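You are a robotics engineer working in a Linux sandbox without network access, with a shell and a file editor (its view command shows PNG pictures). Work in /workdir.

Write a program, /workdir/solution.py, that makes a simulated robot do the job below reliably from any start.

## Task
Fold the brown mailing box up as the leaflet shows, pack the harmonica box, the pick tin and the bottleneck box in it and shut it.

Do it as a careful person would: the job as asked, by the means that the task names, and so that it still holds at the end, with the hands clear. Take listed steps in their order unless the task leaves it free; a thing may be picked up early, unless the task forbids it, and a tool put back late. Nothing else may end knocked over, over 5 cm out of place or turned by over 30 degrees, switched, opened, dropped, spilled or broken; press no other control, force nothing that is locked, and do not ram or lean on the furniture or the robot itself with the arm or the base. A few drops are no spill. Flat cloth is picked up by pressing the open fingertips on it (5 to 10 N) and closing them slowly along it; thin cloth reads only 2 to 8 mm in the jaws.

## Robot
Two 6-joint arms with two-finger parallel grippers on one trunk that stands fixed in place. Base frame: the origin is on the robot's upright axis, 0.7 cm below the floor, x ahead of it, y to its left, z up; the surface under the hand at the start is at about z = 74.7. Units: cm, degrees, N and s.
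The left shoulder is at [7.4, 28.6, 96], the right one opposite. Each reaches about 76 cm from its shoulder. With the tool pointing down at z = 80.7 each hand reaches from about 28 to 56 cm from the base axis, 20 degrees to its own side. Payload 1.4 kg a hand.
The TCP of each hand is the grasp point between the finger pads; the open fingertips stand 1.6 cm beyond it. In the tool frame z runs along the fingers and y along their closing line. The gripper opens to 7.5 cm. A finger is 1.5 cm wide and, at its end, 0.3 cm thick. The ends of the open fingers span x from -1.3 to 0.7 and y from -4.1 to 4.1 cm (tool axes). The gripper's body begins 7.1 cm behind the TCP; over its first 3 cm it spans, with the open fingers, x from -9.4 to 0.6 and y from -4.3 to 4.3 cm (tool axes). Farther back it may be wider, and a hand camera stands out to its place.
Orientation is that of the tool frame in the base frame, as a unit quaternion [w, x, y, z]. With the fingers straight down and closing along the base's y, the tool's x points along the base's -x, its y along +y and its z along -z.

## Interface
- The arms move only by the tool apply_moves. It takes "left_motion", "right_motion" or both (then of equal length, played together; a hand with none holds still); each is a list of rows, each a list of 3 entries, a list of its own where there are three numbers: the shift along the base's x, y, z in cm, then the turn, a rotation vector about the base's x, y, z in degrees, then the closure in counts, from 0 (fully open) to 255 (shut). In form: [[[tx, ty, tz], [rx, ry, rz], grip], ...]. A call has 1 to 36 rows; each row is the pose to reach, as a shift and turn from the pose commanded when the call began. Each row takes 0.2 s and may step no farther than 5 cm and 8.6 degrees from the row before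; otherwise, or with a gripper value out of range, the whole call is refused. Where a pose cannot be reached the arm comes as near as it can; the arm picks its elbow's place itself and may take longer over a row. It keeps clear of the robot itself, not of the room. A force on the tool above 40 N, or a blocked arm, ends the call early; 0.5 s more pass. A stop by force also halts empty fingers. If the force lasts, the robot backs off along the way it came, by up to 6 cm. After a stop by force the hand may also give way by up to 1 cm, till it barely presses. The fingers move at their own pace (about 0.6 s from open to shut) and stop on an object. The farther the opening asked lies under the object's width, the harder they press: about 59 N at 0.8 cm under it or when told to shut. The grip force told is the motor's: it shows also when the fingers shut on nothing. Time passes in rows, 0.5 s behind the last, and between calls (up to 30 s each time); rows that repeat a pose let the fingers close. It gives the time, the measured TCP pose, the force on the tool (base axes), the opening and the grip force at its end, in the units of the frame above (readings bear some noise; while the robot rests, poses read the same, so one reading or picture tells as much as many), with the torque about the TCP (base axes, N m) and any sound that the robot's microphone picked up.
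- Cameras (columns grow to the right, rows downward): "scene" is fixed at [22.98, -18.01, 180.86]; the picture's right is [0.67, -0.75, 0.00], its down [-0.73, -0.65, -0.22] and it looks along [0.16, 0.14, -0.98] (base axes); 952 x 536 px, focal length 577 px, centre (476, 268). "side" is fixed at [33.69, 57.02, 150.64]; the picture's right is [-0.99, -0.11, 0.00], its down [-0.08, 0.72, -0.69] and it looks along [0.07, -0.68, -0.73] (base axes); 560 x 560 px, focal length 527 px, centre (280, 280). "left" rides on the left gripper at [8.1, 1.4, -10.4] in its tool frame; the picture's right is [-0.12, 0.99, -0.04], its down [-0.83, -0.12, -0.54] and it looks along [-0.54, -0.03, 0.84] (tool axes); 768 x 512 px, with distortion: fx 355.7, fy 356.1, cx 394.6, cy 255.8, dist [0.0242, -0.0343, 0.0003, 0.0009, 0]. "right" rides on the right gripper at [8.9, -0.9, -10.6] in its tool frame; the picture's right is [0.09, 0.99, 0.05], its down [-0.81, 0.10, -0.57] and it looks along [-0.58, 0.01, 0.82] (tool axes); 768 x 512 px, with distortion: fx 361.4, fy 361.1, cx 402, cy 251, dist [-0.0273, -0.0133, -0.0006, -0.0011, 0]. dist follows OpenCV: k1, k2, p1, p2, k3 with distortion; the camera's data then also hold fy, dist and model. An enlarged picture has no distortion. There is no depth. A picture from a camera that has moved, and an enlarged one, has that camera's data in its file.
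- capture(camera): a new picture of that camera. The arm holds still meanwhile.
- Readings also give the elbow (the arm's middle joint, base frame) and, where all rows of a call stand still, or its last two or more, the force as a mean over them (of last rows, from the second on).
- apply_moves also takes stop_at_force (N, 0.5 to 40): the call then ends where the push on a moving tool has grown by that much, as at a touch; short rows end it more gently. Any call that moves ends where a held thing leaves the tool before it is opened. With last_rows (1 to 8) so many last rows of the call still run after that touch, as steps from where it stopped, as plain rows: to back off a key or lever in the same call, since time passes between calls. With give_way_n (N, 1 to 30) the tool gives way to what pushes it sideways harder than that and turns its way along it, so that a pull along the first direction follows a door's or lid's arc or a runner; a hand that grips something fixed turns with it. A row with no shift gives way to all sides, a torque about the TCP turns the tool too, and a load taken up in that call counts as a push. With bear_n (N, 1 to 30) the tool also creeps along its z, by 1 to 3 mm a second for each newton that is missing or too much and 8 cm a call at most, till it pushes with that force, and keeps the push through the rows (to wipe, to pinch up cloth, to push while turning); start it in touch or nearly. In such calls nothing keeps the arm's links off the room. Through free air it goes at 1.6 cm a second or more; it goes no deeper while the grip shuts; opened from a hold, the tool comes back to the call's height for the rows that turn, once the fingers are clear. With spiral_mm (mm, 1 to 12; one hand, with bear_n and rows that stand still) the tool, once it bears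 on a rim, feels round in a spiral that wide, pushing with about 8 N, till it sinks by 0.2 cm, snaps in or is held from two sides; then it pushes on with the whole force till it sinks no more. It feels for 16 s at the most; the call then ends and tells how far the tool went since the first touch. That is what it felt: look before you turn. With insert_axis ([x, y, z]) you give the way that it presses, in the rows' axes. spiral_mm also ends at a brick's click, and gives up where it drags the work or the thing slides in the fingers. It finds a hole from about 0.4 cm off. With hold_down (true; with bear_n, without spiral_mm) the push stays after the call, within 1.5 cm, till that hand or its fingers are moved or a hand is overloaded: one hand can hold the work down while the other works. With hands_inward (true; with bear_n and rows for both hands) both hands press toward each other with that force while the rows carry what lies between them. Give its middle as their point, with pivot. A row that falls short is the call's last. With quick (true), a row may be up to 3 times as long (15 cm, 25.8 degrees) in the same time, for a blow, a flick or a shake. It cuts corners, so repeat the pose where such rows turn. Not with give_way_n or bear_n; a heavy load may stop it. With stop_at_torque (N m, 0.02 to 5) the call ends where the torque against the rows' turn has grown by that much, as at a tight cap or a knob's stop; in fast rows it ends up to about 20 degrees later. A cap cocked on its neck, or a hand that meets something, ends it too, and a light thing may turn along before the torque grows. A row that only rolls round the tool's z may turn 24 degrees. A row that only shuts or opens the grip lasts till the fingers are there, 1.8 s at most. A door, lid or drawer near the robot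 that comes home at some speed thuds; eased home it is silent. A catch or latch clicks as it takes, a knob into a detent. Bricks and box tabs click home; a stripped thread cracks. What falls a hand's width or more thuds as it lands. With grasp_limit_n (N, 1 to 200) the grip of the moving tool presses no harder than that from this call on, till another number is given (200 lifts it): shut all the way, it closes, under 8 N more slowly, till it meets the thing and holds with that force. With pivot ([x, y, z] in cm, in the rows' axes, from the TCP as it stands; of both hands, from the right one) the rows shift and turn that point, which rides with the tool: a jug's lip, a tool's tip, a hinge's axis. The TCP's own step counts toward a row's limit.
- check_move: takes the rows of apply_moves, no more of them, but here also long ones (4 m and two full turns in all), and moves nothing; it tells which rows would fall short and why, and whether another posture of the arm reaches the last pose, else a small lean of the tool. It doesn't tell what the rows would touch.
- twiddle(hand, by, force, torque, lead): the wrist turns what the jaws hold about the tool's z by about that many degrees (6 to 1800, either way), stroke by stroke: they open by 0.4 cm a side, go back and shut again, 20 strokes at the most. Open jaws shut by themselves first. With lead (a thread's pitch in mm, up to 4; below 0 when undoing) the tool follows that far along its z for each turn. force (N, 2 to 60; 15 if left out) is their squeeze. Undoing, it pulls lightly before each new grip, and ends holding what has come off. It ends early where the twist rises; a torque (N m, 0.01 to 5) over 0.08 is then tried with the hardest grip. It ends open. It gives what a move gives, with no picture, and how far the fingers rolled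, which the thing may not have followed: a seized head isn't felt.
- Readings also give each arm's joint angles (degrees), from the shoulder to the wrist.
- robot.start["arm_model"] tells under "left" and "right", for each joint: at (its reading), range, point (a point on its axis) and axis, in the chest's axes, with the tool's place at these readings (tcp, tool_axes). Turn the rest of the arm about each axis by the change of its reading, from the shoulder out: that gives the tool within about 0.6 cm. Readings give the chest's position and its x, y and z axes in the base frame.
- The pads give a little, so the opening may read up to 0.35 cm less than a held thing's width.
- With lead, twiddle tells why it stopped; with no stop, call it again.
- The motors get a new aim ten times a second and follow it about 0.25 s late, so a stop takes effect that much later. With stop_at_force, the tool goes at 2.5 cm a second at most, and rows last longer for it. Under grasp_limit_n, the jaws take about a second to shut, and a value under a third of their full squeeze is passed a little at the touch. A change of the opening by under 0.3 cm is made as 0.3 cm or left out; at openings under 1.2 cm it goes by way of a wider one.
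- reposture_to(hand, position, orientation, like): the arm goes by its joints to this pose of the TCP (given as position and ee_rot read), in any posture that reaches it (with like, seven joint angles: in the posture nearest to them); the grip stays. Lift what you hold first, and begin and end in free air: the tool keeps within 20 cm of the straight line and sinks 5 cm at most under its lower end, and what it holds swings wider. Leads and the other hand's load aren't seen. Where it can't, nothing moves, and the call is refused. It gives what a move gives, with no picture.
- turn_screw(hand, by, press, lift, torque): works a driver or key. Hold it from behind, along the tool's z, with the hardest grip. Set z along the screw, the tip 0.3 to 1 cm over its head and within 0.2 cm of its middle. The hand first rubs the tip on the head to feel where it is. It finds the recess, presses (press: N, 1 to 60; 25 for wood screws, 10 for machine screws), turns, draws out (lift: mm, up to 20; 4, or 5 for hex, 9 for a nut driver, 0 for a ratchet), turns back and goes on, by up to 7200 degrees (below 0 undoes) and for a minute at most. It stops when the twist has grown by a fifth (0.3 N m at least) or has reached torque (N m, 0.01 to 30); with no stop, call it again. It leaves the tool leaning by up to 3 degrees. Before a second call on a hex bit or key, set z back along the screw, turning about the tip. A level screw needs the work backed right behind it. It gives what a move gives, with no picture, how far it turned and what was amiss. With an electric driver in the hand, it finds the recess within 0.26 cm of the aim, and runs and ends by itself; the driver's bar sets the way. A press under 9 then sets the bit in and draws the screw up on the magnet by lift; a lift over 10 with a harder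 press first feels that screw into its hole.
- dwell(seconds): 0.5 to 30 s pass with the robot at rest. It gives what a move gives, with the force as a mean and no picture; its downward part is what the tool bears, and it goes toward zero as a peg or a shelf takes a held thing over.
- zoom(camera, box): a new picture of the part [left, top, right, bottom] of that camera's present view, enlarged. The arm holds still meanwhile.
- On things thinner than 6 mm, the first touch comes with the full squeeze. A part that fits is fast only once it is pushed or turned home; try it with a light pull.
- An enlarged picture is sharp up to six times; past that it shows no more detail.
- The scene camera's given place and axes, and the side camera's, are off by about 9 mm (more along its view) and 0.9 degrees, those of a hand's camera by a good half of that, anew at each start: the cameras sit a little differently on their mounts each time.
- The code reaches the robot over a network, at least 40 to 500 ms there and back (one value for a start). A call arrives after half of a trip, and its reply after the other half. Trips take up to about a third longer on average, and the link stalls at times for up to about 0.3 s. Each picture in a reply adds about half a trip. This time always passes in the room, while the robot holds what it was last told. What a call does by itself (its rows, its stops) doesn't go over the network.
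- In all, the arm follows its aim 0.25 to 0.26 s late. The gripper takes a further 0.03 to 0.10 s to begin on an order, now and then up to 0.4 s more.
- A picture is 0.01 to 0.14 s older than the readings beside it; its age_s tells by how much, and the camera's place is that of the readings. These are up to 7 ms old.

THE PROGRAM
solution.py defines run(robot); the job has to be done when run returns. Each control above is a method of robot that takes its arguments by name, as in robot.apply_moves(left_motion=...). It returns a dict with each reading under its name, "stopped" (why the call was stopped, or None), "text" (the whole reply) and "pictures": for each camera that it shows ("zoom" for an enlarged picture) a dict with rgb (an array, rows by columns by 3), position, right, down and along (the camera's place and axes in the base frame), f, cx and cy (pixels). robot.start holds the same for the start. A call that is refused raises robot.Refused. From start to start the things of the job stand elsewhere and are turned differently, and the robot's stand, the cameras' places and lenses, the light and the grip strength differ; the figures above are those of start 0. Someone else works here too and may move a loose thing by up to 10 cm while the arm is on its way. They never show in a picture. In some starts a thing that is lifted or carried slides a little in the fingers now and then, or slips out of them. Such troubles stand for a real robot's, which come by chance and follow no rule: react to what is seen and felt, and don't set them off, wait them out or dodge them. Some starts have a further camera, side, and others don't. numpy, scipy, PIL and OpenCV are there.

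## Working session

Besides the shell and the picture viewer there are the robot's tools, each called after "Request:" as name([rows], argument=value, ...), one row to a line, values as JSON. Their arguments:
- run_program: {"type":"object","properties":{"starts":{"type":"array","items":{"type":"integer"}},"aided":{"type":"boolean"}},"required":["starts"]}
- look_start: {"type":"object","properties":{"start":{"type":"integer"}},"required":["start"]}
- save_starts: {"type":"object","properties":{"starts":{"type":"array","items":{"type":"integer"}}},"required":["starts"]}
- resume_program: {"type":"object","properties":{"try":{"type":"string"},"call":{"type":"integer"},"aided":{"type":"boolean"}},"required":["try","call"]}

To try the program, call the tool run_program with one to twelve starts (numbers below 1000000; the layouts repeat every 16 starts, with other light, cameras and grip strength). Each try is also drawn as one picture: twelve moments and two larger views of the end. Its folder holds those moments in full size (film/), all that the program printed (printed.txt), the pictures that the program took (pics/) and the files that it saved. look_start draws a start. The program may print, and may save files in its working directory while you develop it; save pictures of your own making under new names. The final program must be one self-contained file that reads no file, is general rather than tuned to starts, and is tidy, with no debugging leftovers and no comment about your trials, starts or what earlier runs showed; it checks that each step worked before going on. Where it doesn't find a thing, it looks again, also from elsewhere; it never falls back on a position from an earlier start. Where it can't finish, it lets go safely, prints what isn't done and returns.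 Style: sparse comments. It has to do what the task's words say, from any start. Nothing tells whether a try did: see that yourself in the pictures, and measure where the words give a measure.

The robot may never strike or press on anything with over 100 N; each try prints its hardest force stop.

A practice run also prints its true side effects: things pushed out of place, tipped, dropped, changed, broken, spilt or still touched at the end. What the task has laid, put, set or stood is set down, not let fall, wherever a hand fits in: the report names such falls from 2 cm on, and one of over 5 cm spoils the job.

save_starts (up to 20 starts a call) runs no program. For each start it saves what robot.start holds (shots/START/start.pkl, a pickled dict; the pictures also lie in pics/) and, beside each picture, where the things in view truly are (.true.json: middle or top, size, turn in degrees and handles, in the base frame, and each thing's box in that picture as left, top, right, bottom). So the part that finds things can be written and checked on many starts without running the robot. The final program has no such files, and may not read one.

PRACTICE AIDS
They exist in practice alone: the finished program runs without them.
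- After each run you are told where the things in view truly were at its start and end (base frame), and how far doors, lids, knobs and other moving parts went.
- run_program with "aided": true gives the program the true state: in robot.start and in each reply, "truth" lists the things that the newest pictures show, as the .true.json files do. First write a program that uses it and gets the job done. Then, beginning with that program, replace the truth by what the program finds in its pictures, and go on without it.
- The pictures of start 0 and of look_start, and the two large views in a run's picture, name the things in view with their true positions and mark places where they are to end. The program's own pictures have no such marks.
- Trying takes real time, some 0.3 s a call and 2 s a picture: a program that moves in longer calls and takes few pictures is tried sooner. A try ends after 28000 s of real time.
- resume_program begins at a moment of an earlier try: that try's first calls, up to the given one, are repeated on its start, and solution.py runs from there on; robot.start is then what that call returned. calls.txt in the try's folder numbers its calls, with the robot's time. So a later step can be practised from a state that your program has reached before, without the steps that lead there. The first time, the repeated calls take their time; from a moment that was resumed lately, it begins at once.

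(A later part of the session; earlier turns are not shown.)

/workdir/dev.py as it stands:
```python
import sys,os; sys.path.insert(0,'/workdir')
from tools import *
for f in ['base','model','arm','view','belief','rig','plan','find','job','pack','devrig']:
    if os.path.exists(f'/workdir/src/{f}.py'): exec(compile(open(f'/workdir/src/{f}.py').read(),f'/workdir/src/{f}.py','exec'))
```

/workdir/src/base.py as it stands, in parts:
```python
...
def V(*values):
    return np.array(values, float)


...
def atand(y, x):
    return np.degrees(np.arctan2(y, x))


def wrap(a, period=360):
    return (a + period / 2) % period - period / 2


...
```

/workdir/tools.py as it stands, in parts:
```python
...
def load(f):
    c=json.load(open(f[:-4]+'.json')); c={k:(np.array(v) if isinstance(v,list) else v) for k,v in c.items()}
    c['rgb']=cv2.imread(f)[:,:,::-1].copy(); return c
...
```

```bash
cd /workdir && cat > tmp/st.py <<'EOF'
from u import *
import json,glob
for k in range(16):
    T={}
    for f in glob.glob(f'shots/{k}/pics/*.true.json'):
        j=json.load(open(f)); j=j if isinstance(j,list) else j.get('things',j)
        for t in j: T[t['name']]=t
    s='%2d '%k
    for n in ('harmonica box','pick tin','bottleneck box'):
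        if n not in T: s+='?  | '; continue
        c=V(*T[n]['centre']); s+='(%.0f,%.0f) '%tuple(c[:2])
        for sd in (1,-1):
            d=c[:2]-V(6,30*sd)
            if norm(d)<76: s+='%s%.0f'%('RL'[sd>0],norm(d))+('' if 'tin' in n else '/%.0f'%abs(wrap(T[n]['yaw']-atand(d[1],d[0]),180)))+' '
        s+='| '
    print(s)
print([n for n in T if 'brown' not in n])
EOF
./py tmp/st.py; ./lg 081_start14 120 'MARK fold_wings' | grep -v '^\[' | head -40; cat dd; ls tmp/*.py *.py | tr '\n' ' '
```

```text
 0 (46,-37) R41/7 | (47,-29) L72 R41 | (54,-25) L73/19 R48/74 | 
 1 (60,7) L59/7 R65/50 | (58,-4) L62 R58 | (52,-9) L61/49 R51/15 | 
 2 (60,9) L58/43 R66/15 | (64,1) L65 R65 | (61,-8) L67/23 R60/79 | 
 3 (50,-8) L59/48 R50/19 | (51,0) L54 R54 | (52,8) L51/25 R60/89 | 
 4 (54,-23) L71/10 R49/46 | (53,-32) R47 | (48,-37) R43/16 | 
 5 (65,2) L65/18 R67/72 | (62,-7) L67 R61 | (55,-8) L62/69 R53/49 | 
 6 (72,-26) R66/84 | (66,-31) R60 | (58,-28) R52/60 | 
 7 (67,12) L64/6 R74/57 | (66,5) L65 R70 | (61,-2) L64/67 R62/56 | 
 8 (55,-12) L64/56 R52/5 | (58,-19) L72 R53 | (56,-27) R50/56 | 
 9 (68,14) L64/43 R76/7 | (68,8) L66 R72 | (65,-1) L67/30 R66/83 | 
10 (60,-23) L76/20 R54/32 | (62,-15) L72 R58 | (68,-9) L74/15 R66/35 | 
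11 (57,10) L55/0 R64/60 | (56,4) L56 R60 | (52,-4) L57/5 R53/60 | 
12 (75,-38) R69/15 | (71,-31) R65 | (71,-21) R65/39 | 
13 (73,-12) R69/30 | (74,-20) R69 | (74,-28) R68/26 | 
14 (61,-1) L63/71 R62/14 | (64,-7) L69 R63 | (70,-11) R67/72 | 
15 (54,-2) L58/45 R55/19 | (57,-8) L63 R55 | (58,-17) L70/54 R53/70 | 
['harmonica box', 'pick tin', 'bottleneck box']
runs/081_start14
   [418] spot harm sc [59.9 -1.  75. ] err [-0.8 -0.1  0.2] -2 
   [419] spot pick sc [63.1 -6.8 75. ] err [-0.9 -0.1  0.2]  
   [420] spot bott sc [ 69.5 -10.8  75. ] err [-0.8  0.   0.2] -1 
   [423] spot harm ri+sc [59.8 -1.2 75. ] err [-0.9 -0.3  0.2] -2 
   [444] spot harm sc+ri [40.1  0.8 74.4] err [-0.3  0.   0.2] +0 
   [447] spot pick ri+sc [62.6 -7.  75. ] err [-1.4 -0.3  0.2]  
   [468] spot pick sc+ri LOST
   [472] spot pick sc+le [36.2  7.3 74.4] err [-0.7 -0.2  0.2]  
   [476] spot bott ri+sc [ 69.3 -11.3  75. ] err [-1.  -0.5  0.2] -1 
   [483] spot bott sc+ri [ 66.2 -11.7  75. ] err [-1.  -0.5  0.2] -1 TILT90
   [486] spot bott ri+sc [ 66.1 -11.5  75. ] err [-1.1 -0.3  0.2] -1 TILT90
   [493] spot bott sc+ri [ 63.5 -11.9  75. ] err [-1.  -0.2  0.2] -3 TILT180
   [496] spot bott ri+sc [ 63.6 -11.8  75. ] err [-0.9 -0.1  0.2] +2 TILT180
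   [502] spot bott sc+ri [ 59.7 -13.3  74.1] err [-1.1  0.1  0.2] -2 TILT90
   [505] spot bott ri+sc [ 59.6 -13.   74.1] err [-1.2  0.4  0.2] +0 TILT90
   [526] spot bott sc+ri [43.7  8.  74.4] err [-0.4 -0.1  0.2] +0 TILT90
   [531] shut ['right'] 0.50
   [559] shut ['left'] 0.00
   [560] shut ['right'] 0.35
   [563] shut ['scene', 'right'] 0.41
#!/bin/bash
cd /workdir; a=(); b=(); i=0; for k in "$@"; do if ((i++%2)); then b+=($k); else a+=($k); fi; done
./py dry.py "${a[@]}" > tmp/a.txt & ./py dry.py "${b[@]}" > tmp/b.txt; wait; cat tmp/a.txt tmp/b.txt | sort -k2 -n | sed 's/break_crease/bc/g; s/fold_ear //g; s/fold_wings/end/g'
dev.py dry.py ed.py fmap.py mk.py mv.py refit.py solution.py tmp/a.py tmp/bc.py tmp/cal.py tmp/cal2.py tmp/cm.py tmp/cm2.py tmp/cm3.py tmp/cm4.py tmp/cm5.py tmp/dbg.py tmp/e.py tmp/e1.py tmp/geo.py tmp/items.py tmp/map.py tmp/map2.py tmp/p.py tmp/rect.py tmp/rect2.py tmp/st.py tmp/t.py tmp/t1.py tmp/t2.py tmp/t3.py tmp/t4.py tmp/t5.py tmp/t6.py tmp/t7.py tmp/t8.py tmp/t9.py tmp/tips.py tmp/top.py tmp/w.py tmp/w2.py tools.py u.py 
```

```bash
cd /workdir && grep -h 'left the tool' runs/0[6-8]*/log.txt | sed -E 's/.*\] //; s/ stopped.*//' | sort | uniq -c; cat dry.py refit.py u.py; ./lg 081_start14 130 'MARK fold_front' | grep '^\[' | head -30
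```

```text
      5 roll_front
      1 stopped in row 17 (left hand): the held thing left the tool; the commanded pose is now the measured one
      1 stopped in row 2 (left hand): the held thing left the tool; the commanded pose is now the measured one
"""Kinematic dry run on a layout: no pictures, strokes do what is expected. 100*k+layout jitters the layout."""
import sys,os,pickle,json,glob,types
from dev import *
os.makedirs('/workdir/tmp/dry',exist_ok=True); os.chdir('/workdir/tmp/dry')
class Fake:
    Refused=OSError
    def __init__(s,k):
        s.seed=k//100; k%=100
        s.start=pickle.load(open(f'/workdir/shots/{k}/start.pkl','rb')); s.k=k
        s.start['truth']=[t for f in glob.glob(f'/workdir/shots/{k}/**/*.true.json',recursive=True) for t in json.load(open(f))['things']]
class Dry(Job):
    rows=0; loud=False
    def log(s,*a): print(*a,end='\n' if s.loud or 'why' in a[0] else '; ')
    def call(s,*a,**k): return {'text':'','stopped':None}
    def play(s,arm,rows,options):
        prev=arm.sent
        for T,_,push in rows:
            P=Posture(arm.side,T).pushing(push); d=between(prev@pose(-TIP),P@pose(-TIP)); prev=P; s.rows+=1
            if norm(d[3:])>5 or norm(d[:3])>8.6: s.log('LONG ROW',s.tag,d)
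            if arm.ease(P)<-0.3: s.log('TIGHT',s.tag,'%.2f'%arm.ease(P),Posture(arm.side,P).q.round()); break
        arm.wanted,arm.wanted_opening,arm.push=rows[-1]; arm.reading=arm.wanted; arm.sent=Posture(arm.side,arm.wanted).pushing(arm.push); s.rows+=4
        arm.opening=max(arm.wanted_opening,s.width if s.tag.startswith('pack ') else 0.3)
        return True
    def survey(s):
        T=truebox(s.truth)
        for k in STATE[:4]: s.belief.expect(k,T[k],0.1)
        v=s.placed(s.fixed['scene'],'scene'); s.belief.weigh([v],[(0,{})]); s.map_table(v)
        for it in s.items: t=s.truth[it.name]; it.lay(lying(*t['centre'][:2],t['foot_top_z'][0],t['yaw']))
        s.find_board(v); mid=np.mean([it.place for it in s.items],0); d=(mid-s.board.place)*[1,1,0]
        if norm(d)>3.5: s.log('BOARD OFF',d)
        if s.robot.seed:
            r=np.random.default_rng(s.robot.seed*100+s.robot.k); a=r.uniform(-12,12); M=lying(r.uniform(-3,3),r.uniform(-8,8),0,0)@lying(35,0,0,a)@shifted(-35)
            for it in s.items+[s.board]: it.lay(M@it.T@turned(EZ,r.uniform(0,180)*(it.name[:3]=='bot')))
            for p in s.clutter+[s.table]: p.normals=p.normals@M[:2,:2].T; p.offsets=p.offsets+p.normals@M[:2,3]
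            s.belief.x[:2]=(M@s.box.T)[:2,3]; s.belief.x[3]+=a
        s.log('at %.0f,%.0f,%.0f'%tuple(s.belief.x[[0,1,3]]))
        for a in s.arms: s.park(a)
    def look(s,*a,**k): return 1
    def spot(s,item,*a,**k):
        item.lay(pose(s.ground(item.place),item.T[:3,:3])); return True
    def mark(s,name): pass
    def seat_tabs(s,w): w.go(spot(-0.33,1.7),1,NO_PUSH); return True
    def review(s,arm,expected=(),*a,**k):
        for n,v in dict(expected).items(): s.belief.expect(n,v-(8 if s.tag.startswith('stand') else 5 if s.tag.startswith('overbend S') else 0),1)
        return 1
    def carry(s,goal):
        h=s.holder; tag=s.tag; super().carry(goal); s.log('%s->%.0f,%.0f,%.0f%s'%(tag,s.box['x'],s.box['y'],s.box['yaw'],'H'*bool(h)))
    def set_hands(s,o):
        if o.score<FAIR: s.log('LOW %s %.2f'%(s.tag,o.score))
        return Plain.set_hands(s,o)
    def begin(s,*strokes):
        try: return super().begin(*strokes)
        except Trouble as e:
            if s.loud:
                for st in strokes: why(s,st)
            raise
    def pack(s,item,o,*a):
        s.width=item.size[1]; s.log('%s %s t%.0f %.2f'%(item.name[:4],o.arm.name[0],np.degrees(np.arccos(o.grip[2,2])),o.score)); super().pack(item,o,*a)
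    def draw(s,item): s.log('DRAW '+item.name[:4]); super().draw(item)
if __name__=='__main__':
  for k in sys.argv[1:]:
    if k=='-v': Dry.loud=True; continue
    print('==',k,end=': '); g=Dry(Fake(int(k))); t=time.time()
    try:
        for n in STAGES: getattr(g,n)()
    except Trouble as e: pass
    print('t=%.0f cpu=%.0f'%(g.rows*.2,time.time()-t),flush=True)
from u import *
d=getp(sys.argv[1],'f%04d'%int(sys.argv[2])); T=truebox(d['truth']); print({k:round(v,1) for k,v in T.items() if abs(v)>3})
for odds,guess in d['a'][0] if d['a'] else [(0,{})]:
    b=Belief(); b.x[:],b.C=d['before'][0].copy(),d['before'][1].copy()
    for k,(v,s) in guess.items(): b.expect(k,v,s)
    fits=[b.absorb(v) for v in d['views']]
    print(odds,{k:round(v[0],1) for k,v in guess.items()},[(round(f.score),round(f.support,2),f.good) for f in fits],{k:round(b.box[k],1) for k in guess})
from dev import *
def unpack(d):
    v=View.__new__(View); v.__dict__.update(d['view']); v.rgb=cv2.imdecode(d['rgb'],1); v.free=cv2.imdecode(d['free'],0)
    log=np.log(cv2.GaussianBlur(v.rgb.astype(np.float32),(0,0),0.7)+12); v.tones=log@np.float32([[1/3,1.4,0.5],[1/3,-1.4,0.5],[1/3,0,-1.0]]); return v
def rundir(r): return sorted(glob.glob(f'/workdir/runs/{r}*'))[0]
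def getp(r,name):
    d=pickle.load(open(f'{rundir(r)}/{name}.pkl','rb')); d['views']=[unpack(v) for v in d['views']]; return d
def topview(g,boxes=(),k=5):
    im=np.full((90*k,130*k,3),255,np.uint8); px=lambda P:np.int32(np.stack([(65-P[...,1])*k,(90-P[...,0])*k],-1))
    G=np.stack(np.meshgrid(90-np.arange(90*k)/k,65-np.arange(130*k)/k,indexing='ij'),-1)
    im[g.table.beside(G)<0]=(200,225,240)
    for p in g.things.values(): im[p.beside(G)<0]=im[p.beside(G)<0]*0.7
    for s in(1,-1): cv2.circle(im,tuple(map(int,px(V(6,30*s)))),52*k,(0,0,0),1); cv2.circle(im,tuple(map(int,px(V(6,30*s)))),3*k,(0,0,0),-1)
    cv2.rectangle(im,tuple(map(int,px(V(14,41)))),tuple(map(int,px(V(-14,-41)))),(0,0,0))
    for i,b in enumerate(boxes):
        col=[(0,0,255),(0,140,0),(255,0,0),(200,0,200),(0,140,255),(120,120,0),(0,0,0)][i%7]
        for n in (NAMES if i==0 else ['floor','lid']): cv2.polylines(im,[px(moved(b.T,np.c_[PANELS[n].outline,0*PANELS[n].outline[:,0]]))],True,col,1)
    return im
[258] lift_back: 
[268] lift_back: B=21
[272] carry 40,6,183: box 40.9 5.5 -178 tilt2 
[283] raise_back: B=37
[288] lay_lid: box 40.9 5.3 -179 tilt47 B=47
[300] bc FL: FL=19
[314] stand_up FL: FL=55
[325] bc W-: W-=17
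[338] stand_up W-: W-=64
[352] overbend W-: W-=96
[363] bc W+: W+=14
[378] stand_up W+: W+=64
[392] overbend W+: W+=86
[405] overbend W+: 
[409] lay_lid: box 40.6 5.3 -180 tilt1 L=-3 W+=85
[414] fold_wings: 
[433] pack harm: B=11
[442] pack harm: 
[457] pack pick: 
[466] pack pick: 
[515] pack bott: 
[524] pack bott: 
[556] shut: BE+=90 B=88(41) L=94(32) W+=88 FL=85(67)
[563] shut: L=94(31) W+=88(83) FL=85(64)
[585] shut: 
```

```bash
cd /workdir && ./ll 081_start14 248 268 100; ./ll 081_start14 421 433 100; ./ll 081_start0 216 234 100
```

```text
[252]  | L[9.0 -6.4 5.3] F[-1 -0 3] w3.3
[253]  | L[8.9 -6.5 5.3] F[0 -0 0] w3.3 | R[-0.1 7.8 4.0] F[-6 -4 -2] w0.0
[254]  | L[8.9 -6.5 5.3] F[-0 0 -1] w3.3
[259]  | L[9.2 -6.6 5.4] F[4 2 -1] w3.3
[260]  | L[8.7 -6.4 5.7] F[1 1 -1] w3.3
[261]  | L[8.8 -2.5 2.0] F[1 -2 3] w3.3
[262]  | L[8.8 -2.5 2.0] F[-2 -0 1] w0.2
[263] box 40.6 3.3 173 tilt54 B=54 | L[8.8 3.9 10.9] F[2 -4 3] w0.2
[265] box 40.3 3.5 173 tilt1 B=21 | L[8.9 -2.7 2.0] F[-0 0 2] w0.2
[421]  | R[-17.3 8.2 11.8] F[-10 -5 1] w5.2
[424]  | R[-18.6 7.7 5.3] F[8 4 0] w5.2
[425]  | R[-18.8 7.6 5.3] F[4 2 0] w5.2
[426]  | R[-18.6 7.7 4.9] F[-4 -2 0] w5.2
[427]  | R[-18.7 7.5 2.2] F[8 4 0] w5.2
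[428]  | R[-18.7 7.6 1.9] F[1 0 0] w3.5
[429]  | R[-17.9 7.9 8.0] F[-1 0 -3] w3.4
[430]  | R[1.9 4.3 8.6] F[-1 -1 0] w3.4
[217]  | L[-5.2 -13.0 3.8] F[-1 1 -2] w0.0 | R[-3.3 9.0 6.8] F[0 1 -0] w3.0
[218]  | L[-5.2 -12.9 3.8] F[-0 0 -1] w0.0
[219]  | L[-8.9 2.3 6.8] F[-9 7 -1] w3.6
[225]  | L[-9.0 2.7 7.4] F[0 -0 -1] w3.6
[226]  | L[-9.1 2.7 7.4] F[0 1 -0] w3.6
[227]  | L[-8.9 2.6 2.0] F[5 -5 -0] w3.6
[228] S-=88 | L[-8.8 2.6 2.0] F[4 -2 0] w0.2
[229] box 34.1 10.5 179 tilt51 S-=86 FE-=84 F=51 B=-2 | L[-8.6 -4.7 10.2] F[-3 0 5] w0.2
[231] box 34.0 6.4 177 tilt1 FE-=78 FE+=77 F=25 B=0 | L[-8.6 2.5 2.3] F[5 -4 0] w0.2
[232] S-=84 | L[-8.6 2.5 2.3] F[-0 -0 0] w4.5
[233]  | L[-8.7 2.4 7.2] F[5 -5 -2] w4.5
```

```bash
cd /workdir && for r in 080_start7 081_start4 081_start14; do echo $r; grep -E ' B=' runs/$r/long.txt | sed -E 's/\|.*//; s/ERR\([^)]*\) //' | cut -c1-80 | head -12; done; python3 tools.py -r 081_start14 -n 'n in (408,413,412,431,432)' -c 4 -H 330
```

```text
080_start7
[225] lift_front: box 36.9 10.7 -178 tilt51 S+=79 FE-=85 F=51 B=-2 
[227] lift_front: box 37.2 6.6 -179 FE-=78 FE+=77 F=23 B=0 
[278] lift_back: box 37.1 6.3 -179 tilt54 B=54 
[280] lift_back: box 37.1 6.4 -179 B=21 
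[297] raise_back: B=37 
[303] lay_lid: box 42.5 11.7 -180 tilt47 B=47 
[446] pack_all: B=18 
[540] shut: B=90 L=23 
[550] shut: B=86 L=75 FL=90 
081_start4
[212] lift_front: box 40.6 0.3 -3 tilt52 S+=80 FE-=86 FE+=80 F=52 B=-2 
[214] lift_front: box 41.3 4.7 -3 FE-=78 FE+=77 F=24 B=0 
[274] lift_back: box 41.2 -2.3 -3 tilt54 B=54 
[276] lift_back: box 41.2 -2.3 -3 B=21 
[284] raise_back: B=87 L=11 
[286] raise_back: B=37 L=-0 
[294] lay_lid: box 41.3 -2.0 -2 tilt47 B=47 
[413] fold_wings: B=18 
[511] shut: B=90 L=20 
[521] shut: B=85 L=74 FL=89 
081_start14
[210] lift_front: box 40.9 7.7 173 tilt52 S-=81 FE-=80 FE+=85 F=52 B=-2 
[212] lift_front: box 40.6 3.6 174 FE-=77 FE+=78 F=25 B=0 
[263] lift_back: box 40.6 3.3 173 tilt54 B=54 
[265] lift_back: box 40.3 3.5 173 tilt1 B=21 
[280] raise_back: B=37 
[285] lay_lid: box 40.9 5.3 -179 tilt47 B=47 
[416] pack_all: B=11 
[535] shut: B=90 L=22 
[546] shut: B=86 L=75 FL=85 
/workdir/runs/081_start14 3
```

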